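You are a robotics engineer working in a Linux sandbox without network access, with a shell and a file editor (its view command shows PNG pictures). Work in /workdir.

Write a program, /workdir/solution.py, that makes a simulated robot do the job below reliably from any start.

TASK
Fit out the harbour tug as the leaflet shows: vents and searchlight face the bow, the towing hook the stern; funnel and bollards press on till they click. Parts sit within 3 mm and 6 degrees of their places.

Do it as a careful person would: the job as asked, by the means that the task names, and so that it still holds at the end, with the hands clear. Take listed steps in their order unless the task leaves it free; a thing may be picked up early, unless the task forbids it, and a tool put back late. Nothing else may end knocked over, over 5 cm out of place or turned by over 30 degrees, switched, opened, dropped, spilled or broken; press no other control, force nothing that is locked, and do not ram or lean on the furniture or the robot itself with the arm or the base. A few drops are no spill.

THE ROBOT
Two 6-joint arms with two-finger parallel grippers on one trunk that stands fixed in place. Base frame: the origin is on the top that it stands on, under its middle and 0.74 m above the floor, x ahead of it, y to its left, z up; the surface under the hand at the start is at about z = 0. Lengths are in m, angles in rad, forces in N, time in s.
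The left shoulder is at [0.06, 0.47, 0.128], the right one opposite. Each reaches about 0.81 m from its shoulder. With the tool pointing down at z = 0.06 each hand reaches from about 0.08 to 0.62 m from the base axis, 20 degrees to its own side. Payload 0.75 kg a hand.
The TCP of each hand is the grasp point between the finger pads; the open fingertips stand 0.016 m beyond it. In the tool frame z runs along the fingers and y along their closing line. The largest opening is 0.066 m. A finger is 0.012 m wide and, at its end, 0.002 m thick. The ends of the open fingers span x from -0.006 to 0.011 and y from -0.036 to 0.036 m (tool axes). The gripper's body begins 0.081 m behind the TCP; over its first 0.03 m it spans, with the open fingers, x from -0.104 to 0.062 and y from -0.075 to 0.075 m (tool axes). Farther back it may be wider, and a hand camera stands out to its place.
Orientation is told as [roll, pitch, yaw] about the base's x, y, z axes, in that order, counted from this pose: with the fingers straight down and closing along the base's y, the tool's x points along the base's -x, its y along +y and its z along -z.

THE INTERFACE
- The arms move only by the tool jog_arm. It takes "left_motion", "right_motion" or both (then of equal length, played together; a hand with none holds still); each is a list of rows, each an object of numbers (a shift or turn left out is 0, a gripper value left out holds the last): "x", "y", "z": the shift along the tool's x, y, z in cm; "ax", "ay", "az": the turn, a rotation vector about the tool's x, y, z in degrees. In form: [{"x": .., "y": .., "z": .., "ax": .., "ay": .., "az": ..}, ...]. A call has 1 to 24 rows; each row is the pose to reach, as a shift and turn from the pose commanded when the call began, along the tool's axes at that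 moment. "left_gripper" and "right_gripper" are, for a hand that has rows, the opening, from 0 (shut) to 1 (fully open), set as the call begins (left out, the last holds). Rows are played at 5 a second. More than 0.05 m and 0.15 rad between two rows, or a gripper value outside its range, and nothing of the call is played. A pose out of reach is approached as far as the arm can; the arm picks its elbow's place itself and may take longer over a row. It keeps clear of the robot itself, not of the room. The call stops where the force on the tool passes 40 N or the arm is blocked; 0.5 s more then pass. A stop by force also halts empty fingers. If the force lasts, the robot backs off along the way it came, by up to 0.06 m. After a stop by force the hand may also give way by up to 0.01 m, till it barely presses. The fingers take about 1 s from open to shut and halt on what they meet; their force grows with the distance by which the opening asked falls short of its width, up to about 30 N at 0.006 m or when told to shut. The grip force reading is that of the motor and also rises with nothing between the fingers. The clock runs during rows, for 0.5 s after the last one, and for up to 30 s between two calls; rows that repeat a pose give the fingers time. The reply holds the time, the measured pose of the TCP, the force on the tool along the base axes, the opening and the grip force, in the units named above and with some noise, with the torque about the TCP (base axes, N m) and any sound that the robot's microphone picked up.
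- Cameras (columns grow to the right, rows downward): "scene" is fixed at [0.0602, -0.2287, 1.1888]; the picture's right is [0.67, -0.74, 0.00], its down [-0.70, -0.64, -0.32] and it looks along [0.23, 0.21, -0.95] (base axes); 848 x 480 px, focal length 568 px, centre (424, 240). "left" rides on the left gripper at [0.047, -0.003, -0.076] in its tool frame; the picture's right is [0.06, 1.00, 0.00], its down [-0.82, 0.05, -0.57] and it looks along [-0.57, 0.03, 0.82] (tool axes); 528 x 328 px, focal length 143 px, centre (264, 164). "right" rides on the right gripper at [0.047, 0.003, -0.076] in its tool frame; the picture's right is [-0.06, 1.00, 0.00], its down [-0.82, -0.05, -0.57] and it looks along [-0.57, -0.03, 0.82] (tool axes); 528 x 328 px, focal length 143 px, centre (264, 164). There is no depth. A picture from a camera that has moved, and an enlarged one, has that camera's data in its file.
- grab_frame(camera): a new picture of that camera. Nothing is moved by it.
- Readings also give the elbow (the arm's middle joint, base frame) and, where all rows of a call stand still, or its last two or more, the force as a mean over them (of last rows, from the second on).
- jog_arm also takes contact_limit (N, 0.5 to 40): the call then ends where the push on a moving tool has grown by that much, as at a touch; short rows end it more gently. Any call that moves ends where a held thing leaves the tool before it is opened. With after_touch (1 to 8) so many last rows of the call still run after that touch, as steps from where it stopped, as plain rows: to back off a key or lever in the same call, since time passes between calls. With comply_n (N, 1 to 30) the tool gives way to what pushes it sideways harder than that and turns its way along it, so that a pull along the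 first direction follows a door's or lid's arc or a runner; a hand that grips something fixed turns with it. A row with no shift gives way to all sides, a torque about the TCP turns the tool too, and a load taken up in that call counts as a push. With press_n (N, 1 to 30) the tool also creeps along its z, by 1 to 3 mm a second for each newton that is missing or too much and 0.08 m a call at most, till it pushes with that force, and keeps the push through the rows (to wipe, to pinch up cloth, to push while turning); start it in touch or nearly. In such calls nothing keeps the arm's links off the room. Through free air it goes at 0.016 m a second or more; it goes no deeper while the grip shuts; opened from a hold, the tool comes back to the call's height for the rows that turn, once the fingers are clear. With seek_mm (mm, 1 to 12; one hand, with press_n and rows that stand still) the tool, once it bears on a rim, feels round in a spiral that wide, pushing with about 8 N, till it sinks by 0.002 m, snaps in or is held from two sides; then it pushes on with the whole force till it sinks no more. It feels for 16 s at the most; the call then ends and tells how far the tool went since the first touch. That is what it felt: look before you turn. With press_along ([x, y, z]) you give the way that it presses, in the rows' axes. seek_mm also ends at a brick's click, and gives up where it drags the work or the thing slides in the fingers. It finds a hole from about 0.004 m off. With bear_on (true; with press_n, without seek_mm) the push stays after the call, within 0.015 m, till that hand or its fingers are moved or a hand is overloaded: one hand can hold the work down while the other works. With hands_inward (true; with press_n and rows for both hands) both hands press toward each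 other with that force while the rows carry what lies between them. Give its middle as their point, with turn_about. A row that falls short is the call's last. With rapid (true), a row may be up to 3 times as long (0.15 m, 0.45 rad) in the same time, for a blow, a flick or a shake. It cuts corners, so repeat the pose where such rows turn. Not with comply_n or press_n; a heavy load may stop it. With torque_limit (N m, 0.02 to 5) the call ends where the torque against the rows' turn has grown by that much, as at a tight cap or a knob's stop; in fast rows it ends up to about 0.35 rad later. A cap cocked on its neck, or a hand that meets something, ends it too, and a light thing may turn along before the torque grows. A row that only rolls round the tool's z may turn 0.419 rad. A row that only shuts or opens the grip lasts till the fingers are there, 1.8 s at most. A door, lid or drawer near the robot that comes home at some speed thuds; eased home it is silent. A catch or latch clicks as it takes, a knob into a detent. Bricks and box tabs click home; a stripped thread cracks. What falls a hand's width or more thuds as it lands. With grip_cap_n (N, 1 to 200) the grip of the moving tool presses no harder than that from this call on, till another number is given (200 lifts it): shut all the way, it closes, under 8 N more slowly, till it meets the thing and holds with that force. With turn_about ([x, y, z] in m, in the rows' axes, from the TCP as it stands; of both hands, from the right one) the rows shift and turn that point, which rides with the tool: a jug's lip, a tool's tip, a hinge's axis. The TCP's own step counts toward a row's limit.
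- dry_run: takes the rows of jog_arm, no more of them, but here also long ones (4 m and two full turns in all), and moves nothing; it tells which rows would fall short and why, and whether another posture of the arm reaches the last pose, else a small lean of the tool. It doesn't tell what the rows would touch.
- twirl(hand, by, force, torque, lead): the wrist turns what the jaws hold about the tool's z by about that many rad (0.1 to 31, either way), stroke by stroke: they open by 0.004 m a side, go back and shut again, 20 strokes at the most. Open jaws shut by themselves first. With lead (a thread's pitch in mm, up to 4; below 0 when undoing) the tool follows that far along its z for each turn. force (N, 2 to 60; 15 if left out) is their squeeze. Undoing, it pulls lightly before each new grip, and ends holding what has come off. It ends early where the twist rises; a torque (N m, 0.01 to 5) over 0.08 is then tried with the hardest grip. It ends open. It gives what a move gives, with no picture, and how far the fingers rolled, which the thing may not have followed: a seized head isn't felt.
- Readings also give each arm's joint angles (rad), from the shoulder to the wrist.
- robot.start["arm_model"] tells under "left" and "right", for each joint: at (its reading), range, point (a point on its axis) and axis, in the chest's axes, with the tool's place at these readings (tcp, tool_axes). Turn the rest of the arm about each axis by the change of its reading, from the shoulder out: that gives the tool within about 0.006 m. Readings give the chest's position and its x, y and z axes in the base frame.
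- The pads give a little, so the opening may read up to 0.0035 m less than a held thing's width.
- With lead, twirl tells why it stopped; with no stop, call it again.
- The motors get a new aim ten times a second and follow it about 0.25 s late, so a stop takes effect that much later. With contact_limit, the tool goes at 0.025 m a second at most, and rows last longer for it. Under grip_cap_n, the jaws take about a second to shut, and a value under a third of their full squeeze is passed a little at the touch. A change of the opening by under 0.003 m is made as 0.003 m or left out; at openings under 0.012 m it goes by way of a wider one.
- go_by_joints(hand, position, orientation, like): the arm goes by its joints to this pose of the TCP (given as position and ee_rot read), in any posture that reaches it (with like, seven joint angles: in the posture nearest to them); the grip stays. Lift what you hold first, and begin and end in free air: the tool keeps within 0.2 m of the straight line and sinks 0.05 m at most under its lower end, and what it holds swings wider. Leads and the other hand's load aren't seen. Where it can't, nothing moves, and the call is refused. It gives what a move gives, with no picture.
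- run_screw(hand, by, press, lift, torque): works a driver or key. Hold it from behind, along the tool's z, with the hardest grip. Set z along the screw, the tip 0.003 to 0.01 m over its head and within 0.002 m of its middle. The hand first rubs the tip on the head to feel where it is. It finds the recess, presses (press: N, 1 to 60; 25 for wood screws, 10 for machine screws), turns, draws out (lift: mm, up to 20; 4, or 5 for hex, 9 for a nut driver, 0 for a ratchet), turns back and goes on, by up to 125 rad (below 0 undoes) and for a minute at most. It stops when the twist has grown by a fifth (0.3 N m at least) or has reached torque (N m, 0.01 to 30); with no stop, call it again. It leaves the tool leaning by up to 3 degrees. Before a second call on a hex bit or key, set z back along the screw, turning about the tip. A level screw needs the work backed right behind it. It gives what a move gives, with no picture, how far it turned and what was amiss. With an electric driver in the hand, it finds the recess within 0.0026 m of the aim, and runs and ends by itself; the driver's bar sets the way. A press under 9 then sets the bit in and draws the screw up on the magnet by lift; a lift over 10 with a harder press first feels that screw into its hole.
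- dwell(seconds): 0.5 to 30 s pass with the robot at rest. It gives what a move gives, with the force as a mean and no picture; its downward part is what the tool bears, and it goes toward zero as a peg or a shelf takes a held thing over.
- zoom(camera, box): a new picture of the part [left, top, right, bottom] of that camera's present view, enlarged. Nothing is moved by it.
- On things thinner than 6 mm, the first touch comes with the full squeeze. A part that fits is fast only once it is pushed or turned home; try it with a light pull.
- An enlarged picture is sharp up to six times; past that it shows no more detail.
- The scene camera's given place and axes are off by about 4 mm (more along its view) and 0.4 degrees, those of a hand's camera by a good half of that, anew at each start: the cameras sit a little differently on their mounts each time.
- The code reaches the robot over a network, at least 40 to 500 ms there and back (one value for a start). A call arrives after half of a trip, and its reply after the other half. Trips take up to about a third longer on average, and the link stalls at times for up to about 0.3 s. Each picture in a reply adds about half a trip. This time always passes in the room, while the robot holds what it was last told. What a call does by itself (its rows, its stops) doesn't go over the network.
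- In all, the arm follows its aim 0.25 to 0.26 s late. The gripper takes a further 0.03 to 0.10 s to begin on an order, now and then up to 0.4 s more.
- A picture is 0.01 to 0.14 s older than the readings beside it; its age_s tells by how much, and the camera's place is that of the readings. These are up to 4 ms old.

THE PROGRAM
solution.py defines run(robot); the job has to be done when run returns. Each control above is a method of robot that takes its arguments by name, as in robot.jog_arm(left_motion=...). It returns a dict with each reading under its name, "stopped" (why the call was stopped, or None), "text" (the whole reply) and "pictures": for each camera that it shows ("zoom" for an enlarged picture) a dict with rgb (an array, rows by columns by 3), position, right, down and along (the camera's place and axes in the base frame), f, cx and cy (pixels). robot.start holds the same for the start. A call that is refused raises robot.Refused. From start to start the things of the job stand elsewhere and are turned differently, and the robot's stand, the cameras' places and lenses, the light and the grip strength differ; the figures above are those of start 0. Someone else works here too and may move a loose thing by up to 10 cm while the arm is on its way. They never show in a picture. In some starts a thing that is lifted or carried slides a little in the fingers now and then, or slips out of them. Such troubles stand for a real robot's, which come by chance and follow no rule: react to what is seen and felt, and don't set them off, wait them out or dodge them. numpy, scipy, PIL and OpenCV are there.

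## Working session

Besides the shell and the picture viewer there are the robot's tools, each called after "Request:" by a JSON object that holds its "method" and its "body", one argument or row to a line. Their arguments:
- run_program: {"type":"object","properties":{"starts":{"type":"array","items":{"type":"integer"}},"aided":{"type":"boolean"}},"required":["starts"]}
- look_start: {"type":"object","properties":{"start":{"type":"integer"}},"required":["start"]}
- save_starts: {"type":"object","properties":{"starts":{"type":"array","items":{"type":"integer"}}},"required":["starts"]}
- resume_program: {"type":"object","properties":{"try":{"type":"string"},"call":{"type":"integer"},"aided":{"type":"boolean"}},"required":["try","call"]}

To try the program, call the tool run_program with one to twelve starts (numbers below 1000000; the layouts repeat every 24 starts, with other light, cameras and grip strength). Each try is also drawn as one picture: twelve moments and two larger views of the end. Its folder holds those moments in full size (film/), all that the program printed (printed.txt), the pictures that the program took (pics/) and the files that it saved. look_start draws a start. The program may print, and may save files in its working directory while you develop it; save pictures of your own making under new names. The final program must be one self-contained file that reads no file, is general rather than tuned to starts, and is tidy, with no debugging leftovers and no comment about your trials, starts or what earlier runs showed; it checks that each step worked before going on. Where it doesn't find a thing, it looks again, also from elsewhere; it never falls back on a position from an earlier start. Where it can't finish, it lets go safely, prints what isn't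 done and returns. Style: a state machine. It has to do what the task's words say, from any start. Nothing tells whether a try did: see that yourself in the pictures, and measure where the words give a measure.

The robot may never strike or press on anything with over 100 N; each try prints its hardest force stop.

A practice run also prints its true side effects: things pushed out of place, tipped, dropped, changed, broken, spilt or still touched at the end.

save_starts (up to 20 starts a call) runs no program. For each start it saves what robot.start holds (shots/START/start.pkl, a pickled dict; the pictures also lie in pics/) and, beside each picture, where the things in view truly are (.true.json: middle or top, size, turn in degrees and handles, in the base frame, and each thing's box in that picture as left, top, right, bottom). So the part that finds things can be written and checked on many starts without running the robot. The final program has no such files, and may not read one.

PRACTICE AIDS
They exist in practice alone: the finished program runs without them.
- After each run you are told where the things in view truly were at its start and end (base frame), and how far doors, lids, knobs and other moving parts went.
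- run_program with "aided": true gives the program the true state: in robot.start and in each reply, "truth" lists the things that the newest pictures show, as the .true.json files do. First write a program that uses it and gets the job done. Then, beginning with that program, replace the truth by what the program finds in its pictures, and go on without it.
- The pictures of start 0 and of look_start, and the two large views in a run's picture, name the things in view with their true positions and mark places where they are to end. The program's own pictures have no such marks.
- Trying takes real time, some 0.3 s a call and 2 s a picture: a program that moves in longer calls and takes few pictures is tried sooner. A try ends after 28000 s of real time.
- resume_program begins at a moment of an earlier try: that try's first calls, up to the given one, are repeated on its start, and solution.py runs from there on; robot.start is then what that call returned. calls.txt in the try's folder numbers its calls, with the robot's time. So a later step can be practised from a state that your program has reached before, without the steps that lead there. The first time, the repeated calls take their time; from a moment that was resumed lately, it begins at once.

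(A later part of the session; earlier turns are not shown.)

```bash
cd /workdir && cat src/j_plan.py
```

```text
# ---------------------------------------------------------------- choosing grasps

LEAST_ROOM = -1.5 * MM
SPARE_OPENINGS = np.array([14, 9, 5.5]) * MM
PAD, TIPS = frame([PAD_MIDDLE * MM, 0, 12 * MM]), np.array([PAD_MIDDLE, 0, FINGERTIP]) * MM
# Where room is short the hand may stand askew to a part, which then turns in line with the pads as they close.
SKEW_ANGLES = np.array([(roll, twist) for roll in (0, 8, -8, 16, -16, 24, -24) for twist in (0, 14, -14, 28, -28)]) * DEG
SKEWS = PAD @ frames(np.zeros(3), spin(0, SKEW_ANGLES[:, 0]) @ spin(2, SKEW_ANGLES[:, 1])) @ inverse(PAD)
SKEW_COSTS = np.abs(SKEW_ANGLES) @ [9.0, 4.0] + np.maximum(np.abs(SKEW_ANGLES) - 20 * DEG, 0) @ [12.0, 12.0]
STAGING_COST, EASY_COST, HARD_COST = 3.0, 3.0, 8.5
SHOVE_LEANS = (0, 0.25, *np.arange(0.45, 1.0, 0.08))


def strain(arm, tools):
    """How awkward tool poses are for an arm; infinite where it can't take them."""
    higher = tools.copy()
    higher[..., 2, 3] += 0.035
    slack = np.minimum(arm.chain.solve(tools)[1], arm.chain.solve(higher)[1])
    lean = np.arccos(np.clip(-tools[..., 2, 2], -1, 1))
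    lowest = (tools[..., 2, :3] @ HAND_CORNERS.T).min(-1) + tools[..., 2, 3]
    reach = np.linalg.norm(tools[..., :2, 3] - arm.chain.base[:2, 3], axis=-1)
    cost = 0.6 * lean + 2 * lean ** 2 + 8 * np.maximum(0.25 - slack, 0) + 10 * np.maximum(reach - 0.56, 0)
    for failed in arm.shunned:
        near = np.linalg.norm(tools[..., :3, 3] - failed[:3, 3], axis=-1) < 0.025
        cost = cost + 2.5 * near * np.exp(8 * ((tools[..., :3, :3] * failed[:3, :3]).sum((-1, -2)) - 3))
    return np.where((slack > 0.02) & (lean < 95 * DEG) & (lowest > 0.008), cost, np.inf)


def tightness(room):
    return (np.maximum(6 * MM - room, 0) / (3 * MM)) ** 2


def girth(model, T):
    """The opening at which the finger blades just clear a part that has the pose T in the tool frame."""
    x, y, z = apply(T, model.points).T / MM
    back = FINGERTIP - z
    between = (back > -1) & (back < 35) & (np.abs(x - PAD_MIDDLE + 0.08 * back) < 6 + 0.28 * back)
    return 2 * (np.abs(y) - 0.1 * np.maximum(back, 0))[between].max(initial=0) * MM


class Access:
    """How a hand gets at a part: the tool's pose, the opening, and shifts that lead away empty and loaded."""

    def __init__(self, arm, tool, grip, opening, empty, loaded, cost):
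        self.arm, self.tool, self.grip, self.opening = arm, tool, grip, opening
        self.empty, self.loaded, self.cost = empty, loaded, cost


class Stance:
    """A pose in which a part is to be taken or left; it is seated if it fits into something there."""

    def __init__(self, room, kind, pose, seated=False, askew=False):
        self.room, self.kind, self.pose, self.seated, self.known = room, kind, pose, seated, {}
        self.skews, self.weight = len(SKEWS) if askew else 1, 1.5 if seated else 1.0

    def own_room(self, tools, opening, pose=None):
        """The least room between the hand and the part itself at each of the tool's poses."""
        model, tools = self.kind.model, inverse(self.pose if pose is None else pose) @ tools
        room = model.cover.distance(carried(tools, hand_at(opening)), 0.02).reshape(len(tools), -1) - 0.5 * HAND_ROOM
        if self.kind.slender:
            fingers = Cover([(solid, np.eye(4)) for solid in finger_solids(opening) + HAND_BODY])
            room = np.c_[room, fingers.distance(carried(np.linalg.inv(tools), model.points), 0.02).reshape(len(tools), -1)]
        return room.min(1)

    def reachable(self, arm, tool, shifts):
        tools = frames(tool[:3, 3] + shifts, tool[:3, :3])
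        postures, slack = arm.chain.solve(tools)
        return tools, np.where(slack > 0, self.room.for_links(arm, postures), -1)

    def leads_out(self, arm, tool, opening, load=None):
        """Whether the arm can rise into free air from a tool pose."""
        q = arm.chain.solve(tool)[0]
        return any(True for _ in Router(self.room, arm, [q], opening, load, 0.006).ways_up(q, 0.25))

    def way_empty(self, arm, tool, opening):
        """The least room on the way that frees the open hand, and its shift."""
        best = (LEAST_ROOM, None)
        for way in (-tool[:3, 2], UP, unit(UP - tool[:3, 2]))[:3 if tool[2, 2] > -0.99 else 1]:
            for length in (0.045, 0.03, 0.07, 0.1, 0.13):
                tools, links = self.reachable(arm, tool, np.outer(np.linspace(0, length, 9)[1:], way))
                own = self.own_room(tools, opening)
                room = min(links.min(), self.room.for_hand(tools, opening).min(), own.min() + 3 * MM)
                if room <= best[0] and length < 0.04:
                    break
                if room > best[0] and own[-1] > 0.009 and self.leads_out(arm, tools[-1], opening):
                    best = (room, length * way)
                    break
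            if best[0] > 5 * MM:
                break
        return best

    def way_loaded(self, arm, tool, grip, width):
        """The shifts that lift the part clear, sideways first if it lies under or hard by something."""
        sideways = [[reach * rot_z(turn)[:, 0] + 3 * MM * UP] for reach in (0.012, 0.025, 0.045)
                    for turn in np.arange(8) * np.pi / 4]
        held = tool @ grip
        start = self.room.for_load(held[None], self.kind.model, floor=False)[0]
        for first in [[]] + sideways * (not self.seated):
            corners = [0 * UP] + first + [sum(first) + (self.kind.entry * self.seated + 0.025) * UP]
            shifts = np.concatenate([np.linspace(a, b, 5)[1:] for a, b in zip(corners, corners[1:])])
            rooms = self.room.for_load(frames(held[:3, 3] + shifts, held[:3, :3]), self.kind.model, floor=False)
            if not self.seated and (rooms < np.minimum(start - 0.5 * MM + 0.1 * np.linalg.norm(shifts, axis=1), 3 * MM)).any():
                continue
            tools, links = self.reachable(arm, tool, shifts)
            if min(links.min(), self.room.for_hand(tools, width).min()) > LEAST_ROOM and self.leads_out(
                    arm, tools[-1], width, (self.kind.model, grip)):
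                return corners[1:]
        return None

    def blindness(self, arm, tool):
        """The cost of other things hiding the part's foot from the hand's camera, just before the part goes in."""
        points, lift = self.kind.model.points, (self.kind.entry + 0.02) * UP
        foot = apply(self.pose, points[points[:, 2] < 5 * MM][::4]) + lift
        return END_ON * self.room.cover.hides(foot, apply(tool, arm.lens()[:3, 3]) + lift).mean()

    def access(self, arm, tool, grip, width):
        """The best way for a hand to get at the part from a tool pose, to hold it with a grip, or None."""
        least = max(girth(self.kind.model, inverse(tool) @ self.pose), width)
        if not arm.load and (least > FULL_OPENING - 4 * MM or self.own_room(np.eye(4)[None], width + 3.2 * MM, grip)[0] < 0):
            return None
        spares = np.r_[22 * MM, SPARE_OPENINGS] if self.kind.slender and not self.seated else SPARE_OPENINGS
        openings, best, loaded = np.unique(np.clip(least + spares, 0.013, FULL_OPENING))[::-1], None, None
        blind = self.blindness(arm, tool) if self.seated else 0.0
        for opening in openings:
            cost = (openings[0] - opening) / (0.57 * spares[0]) + blind
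            shanks_shut = np.where(HAND_ROOM > 0, width, opening)
            room = min(self.room.for_hand(tool[None], spread_by)[0] for spread_by in (opening, shanks_shut))
            if room < LEAST_ROOM or best and best.cost <= cost + tightness(room):
                continue
            on_the_way, empty = self.way_empty(arm, tool, opening)
            loaded = loaded or empty is not None and self.way_loaded(arm, tool, grip, width)
            if loaded is None:
                return None
            cost += tightness(min(room, on_the_way)) + 1.5 * (len(loaded or ()) > 1)
            if empty is not None and (not best or cost < best.cost):
                best = Access(arm, tool, grip, opening, empty, loaded, cost)
        return best

    def best_access(self, arm, tools, grips, width, extras=0.0, bounds=None):
        """The best access from any of some tool poses, which have extra costs and are known to cost their bounds."""
        costs, best = strain(arm, tools) + extras, None
        bounds = costs if bounds is None else bounds
        for k in np.argsort(bounds)[:min(np.isfinite(bounds).sum(), 10)]:
            if best and best.cost <= bounds[k] + 0.3:
                break
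            access = self.access(arm, tools[k], grips[k], width)
            if access:
                access.cost += costs[k]
                best = access if not best or access.cost < best.cost else best
        return best

    def access_with(self, arm, grip, width):
        """The best access for a part that is held already."""
        tools = self.pose @ self.kind.equals @ inverse(grip)
        return self.best_access(arm, tools, [grip] * len(tools), width)

    def bounds(self, arm):
        """The least that each grasp can cost at each skew, by a rough check."""
        if arm not in self.known:
            tools = self.pose @ self.kind.grasps[:, None] @ SKEWS[:self.skews]
            costs = strain(arm, tools) + SKEW_COSTS[:self.skews]
            costs[self.seated & (self.kind.costs >= MAKESHIFT)] = np.inf
            near = np.isfinite(costs)
            openings = np.broadcast_to(self.kind.widths[:, None], near.shape)[near] + SPARE_OPENINGS[-1]
            rooms = self.room.roughly_for_hand(tools[near], np.minimum(openings, FULL_OPENING))
            costs[near] += np.where(rooms > LEAST_ROOM, tightness(rooms), np.inf)
            self.known[arm] = costs
        return self.known[arm]

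    def family_bounds(self, arm):
        """For each grasp that heads a family, the least that any grasp in it can cost."""
        bounds = np.full(len(self.kind.grasps), np.inf)
        np.minimum.at(bounds, self.kind.families, self.weight * self.bounds(arm).min(1))
        return bounds

    def family_access(self, arm, family):
        if (arm, family) not in self.known:
            members = self.kind.families == family
            grasps = self.kind.grasps[members]
            self.known[arm, family] = self.best_access(
                arm, (self.pose @ grasps[:, None] @ SKEWS[:self.skews]).reshape(-1, 4, 4),
                np.repeat(np.linalg.inv(grasps), self.skews, 0), self.kind.widths[family],
                np.tile(SKEW_COSTS[:self.skews], len(grasps)), self.bounds(arm)[members].ravel())
        return self.known[arm, family]


class Move:
    """One pick and place with a grasp of a certain family."""

    def __init__(self, thing, target, family, take, leave):
        self.thing, self.target, self.take, self.leave = thing, target, take, leave
        self.arm, self.width = take.arm, thing.kind.widths[family]
        self.worst_leave = leave.cost + 2 * EASY_COST / target.weight
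        self.cost = thing.kind.costs[family] + take.cost + target.weight * leave.cost


def by_cost(arms, stances, most):
    """Arms and families of grasps, in the order of the least that they can cost at all of some stances."""
    bounds = np.array([sum(stance.family_bounds(arm) for stance in stances) + stances[0].kind.costs for arm in arms])
    for index in np.argsort(bounds, axis=None)[:min(most, np.isfinite(bounds).sum())]:
        yield bounds.flat[index], arms[index // bounds.shape[1]], index % bounds.shape[1]


def best_move(arms, thing, source, target, limit=np.inf):
    """The cheapest move between two stances that costs less than the limit, or None."""
    best = None
    for bound, arm, family in by_cost(arms, (source, target), 80):
        if bound >= (best.cost - 0.3 if best else limit):
            break
        take = source.family_access(arm, family)
        leave = take and target.family_access(arm, family)
        move = leave and Move(thing, target, family, take, leave)
        if move and move.cost < (best.cost if best else limit):
            best = move
    return best


def workable(arms, stance, count):
    """Some arms and families of grasps that can get at a stance, with their costs, the cheapest first."""
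    found = []
    for bound, arm, family in by_cost(arms, [stance], 120):
        if len(found) >= count and bound > min(entry[0] for entry in found) - 0.3:
            break
        access = stance.family_access(arm, family)
        if access:
            found.append((access.cost + stance.kind.costs[family], arm, family))
    return sorted(found, key=lambda entry: entry[0])[:count]


def least_cost(arms, stance):
    return min((cost for cost, _, _ in workable(arms, stance, 1)), default=np.inf)


def source_of(arms, room, thing):
    """A part's stance where it is, with skewed grasps if no plain one is easy."""
    plain = Stance(room, thing.kind, thing.pose)
    return plain if least_cost(arms, plain) < EASY_COST else Stance(room, thing.kind, thing.pose, askew=True)


def free_places(site, thing, keep_clear):
    """Some places spread over the open table where a part could be left, and what speaks against each."""
    places = np.stack(np.meshgrid(np.arange(0.03, 0.53, 0.02), np.arange(-0.42, 0.43, 0.02), [0.0]), -1).reshape(-1, 3)
    hull, cover = site.hull()[:3, 3], Cover(site.solids([thing]) + list(keep_clear))
    places = places[(places[:, 0] < hull[0] + 0.05) | (np.abs(places[:, 1] - hull[1]) > 0.25)]
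    radius = np.linalg.norm(thing.model.size[:2]) / 2
    spare = np.min([cover.distance(places + z * UP, radius + 0.08) for z in (0.012, 0.04, 0.07)], 0) - radius
    costs = np.where(spare > 0.012, 25 * (0.08 - spare) + np.linalg.norm(places - thing.middle(), axis=1), np.inf)
    reach = np.linalg.norm([places - arm.chain.base[:3, 3] for arm in site.rig.arms.values()], axis=2).min(0)
    costs += 30 * np.maximum(reach - 0.47, 0)
    found = []
    while len(found) < 10 and np.isfinite(costs.min()):
        found.append((costs.min(), places[costs.argmin()]))
        costs[np.linalg.norm(places - found[-1][1], axis=1) < 0.09] = np.inf
    return found


def stages(site, thing, rest, stances, keep_clear):
    """Poses of a part in one rest on the open table, each with the least that moves to some stances can cost."""
    kind, places = thing.kind, free_places(site, thing, keep_clear)
    turns = spin(2, np.arange(12) * np.pi / 6 / (kind.turns if abs(rest[2, 2]) > 0.99 else 1))
    poses = np.array([frame(place, turn) @ rest for _, place in places for turn in turns]).reshape(-1, 4, 4)
    tools = rest @ kind.grasps
    clear = (tools[:, 2, 2] < 0.1) & (Room([]).roughly_for_hand(tools, kind.widths + SPARE_OPENINGS[-1]) > LEAST_ROOM)
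    least = np.full((len(stances), len(poses)), np.inf)
    for arm in site.rig.arms.values():
        bounds = np.array([stance.family_bounds(arm) + kind.costs for stance in stances])[:, kind.families]
        useful = clear & np.isfinite(bounds).any(0)
        strains = strain(arm, poses[:, None] @ kind.grasps[useful])
        least = np.minimum(least, (bounds[:, None, useful] + strains).min(2, initial=np.inf))
    costs = least.sum(0) + np.repeat([cost for cost, _ in places], len(turns))
    return [(cost, pose) for cost, pose in zip(costs, poses) if cost < np.inf]


def move_by_stages(site, thing, source, target, limit=np.inf, keep_clear=()):
    """The first of two moves that take a part to its target by way of the table, and their cost together."""
    kind, arms, best = thing.kind, list(site.rig.arms.values()), None
    rests = [rest for rest in kind.rests if rest[2, 2] > (-0.2 if thing.fallen() or kind.clicks else 0.9)]
    found = [entry for rest in rests for entry in stages(site, thing, rest, (source, target), keep_clear)]
    tried = []
    for bound, pose in sorted(found, key=lambda entry: entry[0]):
        if len(tried) > (5 if best else 15) or bound > limit + 0.5:
            break
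        if sum(gap(pose, other)[0] < 0.03 for other in tried) < 3:
            tried.append(pose)
            second = best_move(arms, thing, Stance(target.room, kind, pose), target, limit)
            first = second and best_move(arms, thing, source, Stance(source.room, kind, pose), limit - second.cost)
            if first:
                best, limit = first, first.cost + second.cost
    return best, limit


def move_aside(site, thing, source, keep_clear=()):
    """A move that takes a part to a free place, as upright as it can be turned."""
    for rest in sorted(thing.kind.rests, key=lambda rest: -rest[2, 2]):
        for _, pose in sorted(stages(site, thing, rest, [source], keep_clear), key=lambda entry: entry[0])[:24:4]:
            move = best_move(list(site.rig.arms.values()), thing, source, Stance(source.room, thing.kind, pose))
            if move:
                return move
    return None


def plan(site, kind):
    """The next move that brings a part of a kind toward a slot, what it costs to get there, and the slot."""
    arms, best = list(site.rig.arms.values()), (None, np.inf, None)
    sources = {thing: source_of(arms, Room(site.solids([thing])), thing) for thing in site.loose(kind)}
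    room = Room(site.solids(list(sources)))
    targets = {slot: Stance(room, kind, site.place_of(slot), True) for slot in site.slots_for(kind)}
    pairs = [(thing, slot, (sources[thing], targets[slot])) for thing in sources for slot in targets]
    pairs.sort(key=lambda pair: min((bound for bound, _, _ in by_cost(arms, pair[2], 1)), default=np.inf))
    for thing, slot, (source, target) in pairs:
        move = best_move(arms, thing, source, target, best[1] - 0.3)
        best = (move, move.cost, slot) if move else best
    for thing, slot, (source, target) in pairs:
        staging = STAGING_COST * (1 + thing.moves)
        if best[1] < staging + 4 * kind.clicks or best[0] and not best[0].target.seated:
            break
        move, cost = move_by_stages(site, thing, source, target, best[1] - staging)
        best = (move, cost + staging, slot) if move else best
    return best


def fetch(site, thing, keep_clear=()):
    """A move that takes a part to where it will be easy to fit from."""
    slot = site.slots_for(thing.kind)[-1]
    source = source_of(list(site.rig.arms.values()), Room(site.solids([thing])), thing)
    target = Stance(Room(site.solids([thing], slot)), thing.kind, site.place_of(slot), True)
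    return move_by_stages(site, thing, source, target, np.inf, keep_clear)[0] or move_aside(site, thing, source, keep_clear)


def make_room(site, thing):
    """A move that takes away a loose part which keeps the hand from another, if that helps much."""
    arms, others = list(site.rig.arms.values()), [other for other in site.loose() if other is not thing]
    alone = source_of(arms, Room(site.solids(site.loose())), thing)
    now = least_cost(arms, source_of(arms, Room(site.solids([thing])), thing))
    for cost, arm, family in workable(arms, alone, 4):
        take = alone.family_access(arm, family)
        tools = frames(take.tool[:3, 3] + np.linspace(0 * UP, take.empty, 6), take.tool[:3, :3])
        rooms = [Room(other.model.placed(other.pose)).for_hand(tools, take.opening, floor=False).min() for other in others]
        swept_out = [(solid, tool) for tool in tools[::5] for solid in HAND_BODY + finger_solids(take.opening)]
        for k in np.argsort(rooms) if cost < now - STAGING_COST else ():
            move = rooms[k] < 5 * MM and fetch(site, others[k], swept_out)
            if move and move.take.cost < now:
                return move
    return None


def forestall(site, thing):
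    """A move that is needed now because the parts fitted meanwhile would keep the hand from a part, or None."""
    arms, slot = list(site.rig.arms.values()), site.slots_for(thing.kind)[-1]
    gone = [other for other in site.loose() if site.slots_for(other.kind)[-1].step < slot.step] + [thing]
    later = least_cost(arms, source_of(arms, Room(site.solids(gone, slot)), thing))
    if later < EASY_COST + 1:
        return None
    now = least_cost(arms, source_of(arms, Room(site.solids([thing])), thing))
    alone = least_cost(arms, source_of(arms, Room(site.solids(site.loose())), thing))
    move = alone < later - STAGING_COST and (make_room(site, thing) or now < later - 1 and fetch(site, thing))
    return move or later > HARD_COST and (fetch(site, thing) or shove_aside(site, thing)) or None


def place_for_load(site, arm, width):
    """A stance on the open table, and its access, in which the part can be left that an arm holds; or None."""
    thing, room = arm.load, Room(site.solids())
    places, hanging = free_places(site, thing, ()), frame(axes=DOWNWARD) @ thing.grip
    lowest = min(apply(hanging, thing.model.points)[:, 2].min(), -(FINGERTIP + 2) * MM)
    for rest in sorted(thing.kind.rests, key=lambda rest: -rest[2, 2]) + [shifted(hanging, -lowest * UP)]:
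        poses = np.array([frame(place, turn) @ rest for _, place in places for turn in spin(2, np.arange(12) * np.pi / 6)])
        strains = strain(arm, poses[:, None] @ thing.kind.equals @ inverse(thing.grip)).min(1)
        costs = strains + np.repeat([cost for cost, _ in places], 12)
        for k in np.argsort(costs)[:min(8, (strains < 2 * EASY_COST).sum())]:
            stance = Stance(room, thing.kind, poses[k])
            access = stance.access_with(arm, thing.grip, width)
            if access:
                return stance, access
    return None


def way_back(site, move):
    """A stance, and its access, in which a held part goes back to where it was taken from."""
    take, grip = move.take, move.thing.grip
    return (Stance(Room(site.solids()), move.thing.kind, take.tool @ grip),
            Access(take.arm, take.tool, grip, take.opening, take.empty, take.loaded, take.cost))


def pointing(tips, leans):
    """Tool poses that bring the shut fingertips to a point, in many turns at each of some leans."""
    twists = spin(2, np.arange(12) * np.pi / 6)
    axes = np.concatenate([rot_z(turn) @ rot_y(lean) @ rot_z(-turn) @ twists @ DOWNWARD for lean in leans
                           for turn in np.linspace(0, 2 * np.pi, max(int(90 * lean ** 2), 12) if lean else 1, endpoint=False)])
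    return frames(tips - axes @ TIPS, axes)


def rough_cost(room, arm, tools, opening=0.0):
    """Roughly what it costs to hold the empty hand at each of some tool poses."""
    costs = strain(arm, tools)
    near = np.isfinite(costs)
    rooms = room.roughly_for_hand(tools[near], np.full(near.sum(), opening))
    costs[near] += np.where(rooms > LEAST_ROOM, tightness(rooms), np.inf)
    return costs


def way_to_press(site, thing):
    """The best access for shut fingers to the top of a part that stands in its seat, or None."""
    top = apply(thing.pose, thing.kind.crown)
    tools, stance, found = pointing(top, (0, 0.12, 0.25)), Stance(Room(site.solids([thing])), thing.kind, thing.pose), []
    for arm in site.rig.arms.values():
        costs = rough_cost(stance.room, arm, tools) + np.linalg.norm(top - arm.chain.base[:3, 3]) * 4
        for k in np.argsort(costs)[:min(6, np.isfinite(costs).sum())]:
            room, empty = stance.way_empty(arm, shifted(tools[k], 6 * MM * UP), 0.0)
            if empty is not None:
                found.append(Access(arm, tools[k], None, 0.0, empty, None, costs[k] + tightness(room)))
    return min(found, key=lambda access: access.cost, default=None)


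class Shove:
    """A slide of a part along the table by shut fingers, which go through some poses from where their access ends."""

    def __init__(self, thing, take, tools):
        self.thing, self.take, self.arm, self.tools = thing, take, take.arm, tools


def slides_along(site, thing, room, way):
    """The slides one way for which a part has room, each with what it costs a hand to come down on where it ends."""
    least = min(room.for_load(thing.pose[None], thing.model, floor=False)[0] - MM, 3 * MM)
    slides = np.outer(np.arange(1, 11) * 0.01, way)
    free = room.for_load(frames(thing.pose[:3, 3] + slides, thing.pose[:3, :3]), thing.model, floor=False) > least
    for slide in slides[np.cumprod(free & on_table(thing.middle() + 1.5 * slides)) > 0][3::3]:
        tools = pointing((thing.middle() + slide) * [1, 1, 0] + 0.008 * UP, (0, 0.3, 0.6))
        costs = np.min([rough_cost(room, arm, tools, 0.05) for arm in site.rig.arms.values()], 0)
        if costs.min() < np.inf:
            yield slide, -3 * np.log(np.exp(-costs / EASY_COST).mean())


def behind(stance, arm, way):
    """The cheapest tool poses, and their costs, from which shut fingertips can shove a part one way."""
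    points = apply(stance.pose, stance.kind.model.points)
    low = points[points[:, 2] < 0.028] * [1, 1, 0]
    rear = low.mean(0) + ((low - low.mean(0)) @ way).min() * way + 6 * MM * UP
    tools = np.concatenate([pointing(rear - space * way, SHOVE_LEANS) for space in (8 * MM, 14 * MM)])
    costs = rough_cost(stance.room, arm, tools) - 1.5 * tools[:, :3, 2] @ way
    some = np.argsort(costs)[:min(200, np.isfinite(costs).sum())]
    some = some[stance.own_room(tools[some], 0.0) > 2 * MM] if len(some) else some
    return tools[some], costs[some]


def swung(tools, slide, share):
    """Tool poses after their fingertips have made a slide, a share of it by a turn about the wrist."""
    axes = Rotation.from_rotvec(share * np.cross(tools[:, :3, 2], slide) / HAND).as_matrix() @ tools[:, :3, :3]
    return frames(tools[:, :3, 3] + slide + (tools[:, :3, :3] - axes) @ TIPS, axes)


def shove_aside(site, thing):
    """A shove that takes a part to where it should be easier to get hold of, or None."""
    room, found = Room(site.solids([thing])), []
    stance = Stance(room, thing.kind, thing.pose)
    for way, arm in itertools.product(spin(2, np.arange(24) * np.pi / 12)[:, :, 0], site.rig.arms.values()):
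        tools, costs = behind(stance, arm, way)
        for (slide, cost), share in itertools.product(slides_along(site, thing, room, way) if len(tools) else (), (0, 0.6, 1.2)):
            paths = np.stack([swung(tools, part, share) for part in np.linspace(0, slide + 8 * MM * way, 5)], 1)
            totals = cost + costs + rough_cost(room, arm, paths[:, 1:]).max(1) + share
            found += [(totals[k], arm, paths[k], slide) for k in np.argsort(totals)[:9:4] if totals[k] < np.inf]
    for cost, arm, path, slide in sorted(found, key=lambda entry: entry[0])[:80]:
        if room.for_hand(path, 0.0).min() > LEAST_ROOM:
            back = shifted(path[-1], -4 * MM * unit(slide))
            first = stance.way_empty(arm, path[0], 0.0)[1]
            last = Stance(room, thing.kind, shifted(thing.pose, slide + 4 * MM * unit(slide))).way_empty(arm, back, 0.0)[1]
            if first is not None and last is not None:
                return Shove(thing, Access(arm, path[0], None, 0.0, first, None, cost), [path[-1], back, shifted(back, last)])
    return None
```

```bash
cd /workdir && cat src/k_hand.py
```

```text
# ---------------------------------------------------------------- handling a part

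GENTLE_GRIP, MOST_TURN = 7, 4.2 * DEG


def in_tool(grip, shift, turn):
    """The covariance of a held part's pose from deviations (mm, degrees) along and about the axes at the pads."""
    carry = adjoint(inverse(grip) @ PAD)
    return carry @ spread(shift, turn) @ carry.T


def go(arm, target, pace=0.02, **options):
    stopped = arm.slide(target, pace, **options)
    if stopped:
        raise Trouble(stopped)


def ease_to(arm, target, within, tries):
    """Takes the tool straight to a pose, and corrects what it misses by along the base's axes."""
    for _ in range(tries):
        go(arm, target, 0.012)
        if (np.abs(arm.pose()[:3, 3] - target[:3, 3]) < np.array(within) * MM).all():
            break


def go_above(site, access, shift, opening=None):
    travel(site, access.arm, access.arm.chain.solve(shifted(access.tool, shift))[0], opening)


def back_off(site, arm):
    """Takes a hand that was stopped into free air by the roomiest way."""
    here, room, choices = arm.pose(), Room(site.solids()), []
    arm.adrift = False
    for way in (UP, unit(UP - here[:3, 2]), -here[:3, 2]):
        if arm.straight(here, shifted(here, 0.05 * way)) is not None:
            tools = frames(here[:3, 3] + np.outer([0.01, 0.02, 0.035, 0.05], way), here[:3, :3])
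            choices.append((room.for_hand(tools, arm.opening()).sum(), way))
    if choices and here[2, 3] < 0.28:
        arm.slide(shifted(here, 0.05 * max(choices, key=lambda choice: choice[0])[1]))
    arm.take_up()
    if arm.aim_guessed:
        park(site, arm)


def holds(arm, width):
    return abs(arm.opening() - width + 0.5 * MM) < max(4 * MM, 0.12 * width) and arm.opening() > 2.5 * MM


def is_empty(arm, width):
    return arm.opening() < max(min(width - 6 * MM, 0.5 * width), 2.5 * MM)


def grasp(access, thing, width):
    """Closes the fingers on a part; tells whether they hold it."""
    arm = access.arm
    if abs(arm.opening() - access.opening) > 1.5 * MM:
        arm.set_fingers(access.opening)
    go(arm, shifted(access.tool, 0.012 * unit(access.empty)))
    go(arm, access.tool, 0.012)
    short = arm.pose()[:3, 3] - access.tool[:3, 3]
    if short @ unit(access.empty) > 7 * MM:
        return False
    if (np.abs(short) > [1.5 * MM, 1.5 * MM, 1.2 * MM]).any():
        ease_to(arm, access.tool, (1.5, 1.5, 1.2), 2)
    for _ in range(2):
        if apply(arm.pose(), hand_at(access.opening))[:, 2].min() < 5 * MM and arm.pushes_down() > 8:
            go(arm, shifted(arm.pose(), 1.5 * MM * UP))
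    missed = to_twist(inverse(access.tool @ PAD) @ arm.pose() @ PAD) * [1, 0, 1, 0, 1, 0]
    arm.set_fingers(0.0, GENTLE_GRIP)
    arm.set_fingers(0.0)
    thing.grip = PAD @ inverse(from_twist(missed)) @ inverse(PAD) @ access.grip
    return holds(arm, width)


def study_grip(site, arm):
    """Finds in a picture how the part sits in the fingers; gives the fit, or None if it can't be made out."""
    thing = arm.load
    shot = site.rig.shoot(arm.side, apply(arm.pose() @ thing.grip, thing.model.box), 0.012)
    search, best = Search(site, shot, [thing]), None

    def fit_near(grip, shift, turn):
        cov = in_tool(grip, shift, turn)
        return search.judge(thing.kind, locate(thing.model, search.view, shot.tool() @ grip, cov, 3.0, 3000))

    for margin, *doubt in ((0.0, (0.7, 0.4, 0.7), (1, 1.5, 1)), (0.04, (3, 0.6, 3), (2, 9, 2)), (0.1, (5, 1, 5), (6, 20, 6))):
        if not best or best.support < 0.55 or margin < 0.1:
            fit = fit_near(thing.grip, *doubt)
            fit.traced -= 50 * gap(shot.tool() @ thing.grip, fit.pose)[1]
            best = fit if not best or fit.support > best.support + margin and fit.traced > best.traced else best
    for swing in (45, -45, 80, -80):
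        if best.support < 0.62:
            fit = fit_near(PAD @ frame(axes=rot_y(swing * DEG)) @ inverse(PAD) @ thing.grip, (3, 0.6, 3), (2, 10, 2))
            best = fit if fit.support > max(best.support, 0.4) + 0.15 and fit.score > 1.5 * best.score + 10 else best
    if best.support < 0.42:
        return None
    thing.grip = inverse(shot.tool()) @ best.pose
    return best


def study_ground(site, arm, slot):
    """Where pictures show a slot to be, by the hull and by the part that bears the slot."""
    hull = site.learn_from_hull(site.rig.zoom(arm.side, np.array([264, 110]), 0.67))
    seen = np.eye(4) if hull is None else hull @ inverse(site.hull())
    if slot.bearer:
        bearer = slot.bearer.thing
        search, T = Search(site, site.rig.shoot(arm.side, bearer.corners(), 0.008), [bearer]), seen @ bearer.pose
        doubt = level_doubt(T, 1.3, 0.4, 0.3, 1) + search.shot.wobble(T)
        fit = search.judge(bearer.kind, locate(bearer.model, search.view, T, doubt, 3.0, 1500))
        if fit.support > 0.55 and fit.shown > 0.25 and gap(T, fit.pose)[0] < (1 + 6 * fit.shown) * MM:
            return fit.pose @ slot.place
        if fit.support < 0.4 < fit.shown:
            site.doubt_fitted()
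    return seen @ site.place_of(slot)


def bear_down(arm, target, force, pace=0.01, rest=0):
    """Lowers the tool toward a pose and pushes down with a force; tells how far above the pose it stays."""
    path = arm.straight(arm.pose(), target)
    if path is None:
        raise Trouble("the way leaves the arm's reach")
    stopped = arm.follow(np.r_[path, path[-1:]], pace, push=-force * UP, rest=rest)
    if stopped:
        raise Trouble(stopped)
    return arm.pose()[2, 3] - target[2, 3]


def touch_top(arm, slot, tool):
    """Sets the shut fingertips on a part, again if they land so far off its middle that they would cock it."""
    for _ in range(3):
        ease_to(arm, shifted(tool, (slot.kind.entry + 3 * MM) * UP), (0.8, 0.8, 1.5), 3)
        bear_down(arm, tool, 4.0)
        if slot.clicked or np.linalg.norm((arm.pose() - tool)[:2, 3]) < 1.5 * MM:
            break


def press_home(arm, slot, most):
    """Pushes straight down, harder each time, till a click is heard or the force reads as high as it may."""
    here, force = arm.pose(), 9
    while force < (34 if slot.kind.clicks else 14) and not slot.clicked and arm.pushes_down() < most:
        bear_down(arm, frame([*here[:2, 3], arm.pose()[2, 3] - 0.5 * MM], here[:3, :3]), force, 0.012, 2)
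        force += 4 if arm.pushes_down() < 27 else 2


def rise_over(seat, pose, model):
    """How far the highest corner of a part's underside stands above its seat."""
    return apply(inverse(seat) @ pose, model.box[::2])[:, 2].max()


class Hunch:
    """Where, beside the place that the pictures gave, a seat may truly lie."""

    STEP, CATCH = 0.25 * MM, 1.1 * MM

    def __init__(self):
        self.offsets = np.stack(np.meshgrid(*[np.arange(-20, 21) * self.STEP] * 2, [0.0], indexing="ij"), -1)[:, :, 0]
        squares = (self.offsets ** 2).sum(-1)
        self.odds = np.exp(-0.5 * squares / (0.8 * MM) ** 2) + 0.04 * np.exp(-0.5 * squares / (2 * MM) ** 2)

    def best(self):
        return self.offsets.reshape(-1, 3)[cv2.GaussianBlur(self.odds, (0, 0), 0.7 * self.CATCH / self.STEP).argmax()]

    def rule_out(self, offset):
        self.odds *= 1 - 0.85 / (1 + (np.linalg.norm((self.offsets - offset)[..., :2], axis=-1) / self.CATCH) ** 6)


def try_seat(site, arm, slot, seat, hunch, force):
    """Lowers the held part once where its seat most likely is; tells whether it went all the way down."""
    thing, entry = arm.load, arm.load.kind.entry
    tool = shifted(seat, hunch.best()) @ inverse(thing.grip)
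    ease_to(arm, shifted(tool, (entry + 3.5 * MM) * UP), (0.6, 0.6, 1.5), 3)
    left = bear_down(arm, shifted(tool, max(0.3 * entry, entry - 6 * MM) * UP), 2.5)
    offset, sank = (arm.pose() @ thing.grip - seat)[:3, 3], left < min(0.7 * entry, 6 * MM) - 2.6 * MM
    if sank:
        here = arm.pose()
        bear_down(arm, frame([*here[:2, 3], tool[2, 3]], here[:3, :3]), force, rest=2 * thing.kind.clicks)
        study_grip(site, arm)
        if slot.clicked or rise_over(seat, arm.pose() @ thing.grip, thing.model) < min(0.45 * entry, 3.5 * MM):
            return True
    hunch.rule_out(offset)
    here = arm.pose()
    go(arm, shifted(here, (entry + 4 * MM - apply(inverse(seat) @ here @ thing.grip, thing.model.box)[:, 2].min()) * UP))
    return False


def take_up_play(arm, home):
    """Eases a seated part toward its place on the hull, so that the play of stacked joints doesn't add up."""
    off = (home - arm.pose() @ arm.load.grip)[:3, 3] * [1, 1, 0]
    if np.linalg.norm(off) > 1.2 * MM:
        tool = shifted(arm.pose(), np.clip(off, -2 * MM, 2 * MM))
        ease_to(arm, shifted(tool, 1.5 * MM * UP), (0.6, 0.6, 1.2), 3)
        bear_down(arm, tool, 3.0)


def misplacement(kind, seat, pose):
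    """The shift and the angle by which a part is off its seat, allowing for its equal turns."""
    low = np.minimum(kind.model.centre, [np.inf, np.inf, 0.02])
    shift = apply(pose, low) - apply(seat, low)
    if kind.turns == ROUND:
        return shift, np.arccos(min(seat[:3, 2] @ pose[:3, 2], 1))
    return shift, min(gap(seat @ equal, pose)[1] for equal in kind.equals)


def mishaps(kind):
    """The ways in which a part may have missed its seat: raised, on a rim, or turned on its stud; and the doubt about each."""
    yield frame(0.4 * kind.entry * UP), (1.5, 0.4 * kind.entry / MM, 4.0, 4.0)
    if kind.entry < 6 * MM:
        for way in spin(2, np.arange(4) * np.pi / 2)[:, :, 0]:
            length = np.abs(way) @ kind.model.size
            edge, tilt = frame(-length / 2 * way), from_twist(np.r_[0, 0, 0, 4 * MM / length * np.cross(way, UP)])
            yield shifted(edge @ tilt @ inverse(edge), 1.5 * MM * way), (1.2, 0.6, 1.5, 2.0)
    elif kind.turns < ROUND and kind.model.size[0] < 0.03:
        for turn in (6 * DEG, -6 * DEG):
            yield frame(axes=rot_z(turn)), (0.5, 0.3, 0.5, 2.0)


def study_seated(site, shot, thing, seat):
    """Fits a part at its seat and about it; gives the best fit, which tells whether the part is in its place."""
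    search, kind, fits = Search(site, shot, [thing]), thing.kind, []
    for mishap, doubt in [(np.eye(4), (0.5, 0.3, 0.5, 2.0)), *mishaps(kind)]:
        T = seat @ mishap
        fits.append(search.judge(kind, locate(kind.model, search.view, T, level_doubt(T, *doubt) + shot.wobble(T), 3.0, 2500)))
    needed = fits[0].support + (0.12 if fits[0].support > 0.6 else 0.04)
    best = max((fit for fit in fits if fit.support > needed and fit.traced > fits[0].traced),
               key=lambda fit: fit.support, default=fits[0])
    search.vote(thing, seat, level_doubt(seat, 1, 0.5, 1, 2))
    shift, turn = misplacement(kind, seat, best.pose)
    sight = unit(apply(seat, kind.model.centre) - shot.pose()[:3, 3])
    across, along = np.linalg.norm(np.cross(shift, sight)), abs(shift @ sight)
    near = across < np.clip(0.3 * kind.entry, 1.7 * MM, 2.4 * MM) and along < 3.5 * MM and turn < MOST_TURN
    best.seated = best.support > 0.5 and near and thing.votes.argmax() == 0
    return best


def on_its_stud(kind, seat, pose):
    """Whether a part has entered its seat the right way round, so that a push can take it home."""
    shift, turn = misplacement(kind, seat, pose)
    tilt = np.arccos(min(seat[:3, 2] @ pose[:3, 2], 1))
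    on_the_rim = tilt > (12 if kind.entry > 6 * MM else 5.5) * DEG or shift[2] > kind.entry - MM
    return not on_the_rim and np.linalg.norm(shift[:2]) < 3 * MM and turn < np.hypot(tilt, 0.8 * MOST_TURN)


def seen_aslant(site, arm, thing):
    """Whether a hand's camera has a clear, slanting view of a part from where it is."""
    camera = Camera({**site.rig.wide[arm.side], "rgb": np.empty(site.rig.shapes[arm.side][::-1])}, site.rig.eye(arm.side),
                    site.solids([thing]) + [(solid, arm.pose()) for solid in finger_solids(arm.opening())])
    sight = thing.middle() - camera.pose[:3, 3]
    return (np.linalg.norm(sight) < 0.25 and unit(sight)[2] > -0.85 and unit(sight) @ camera.pose[:3, 2] > 0.75
            and camera.sees(thing.skin()).mean() > 0.7)
```

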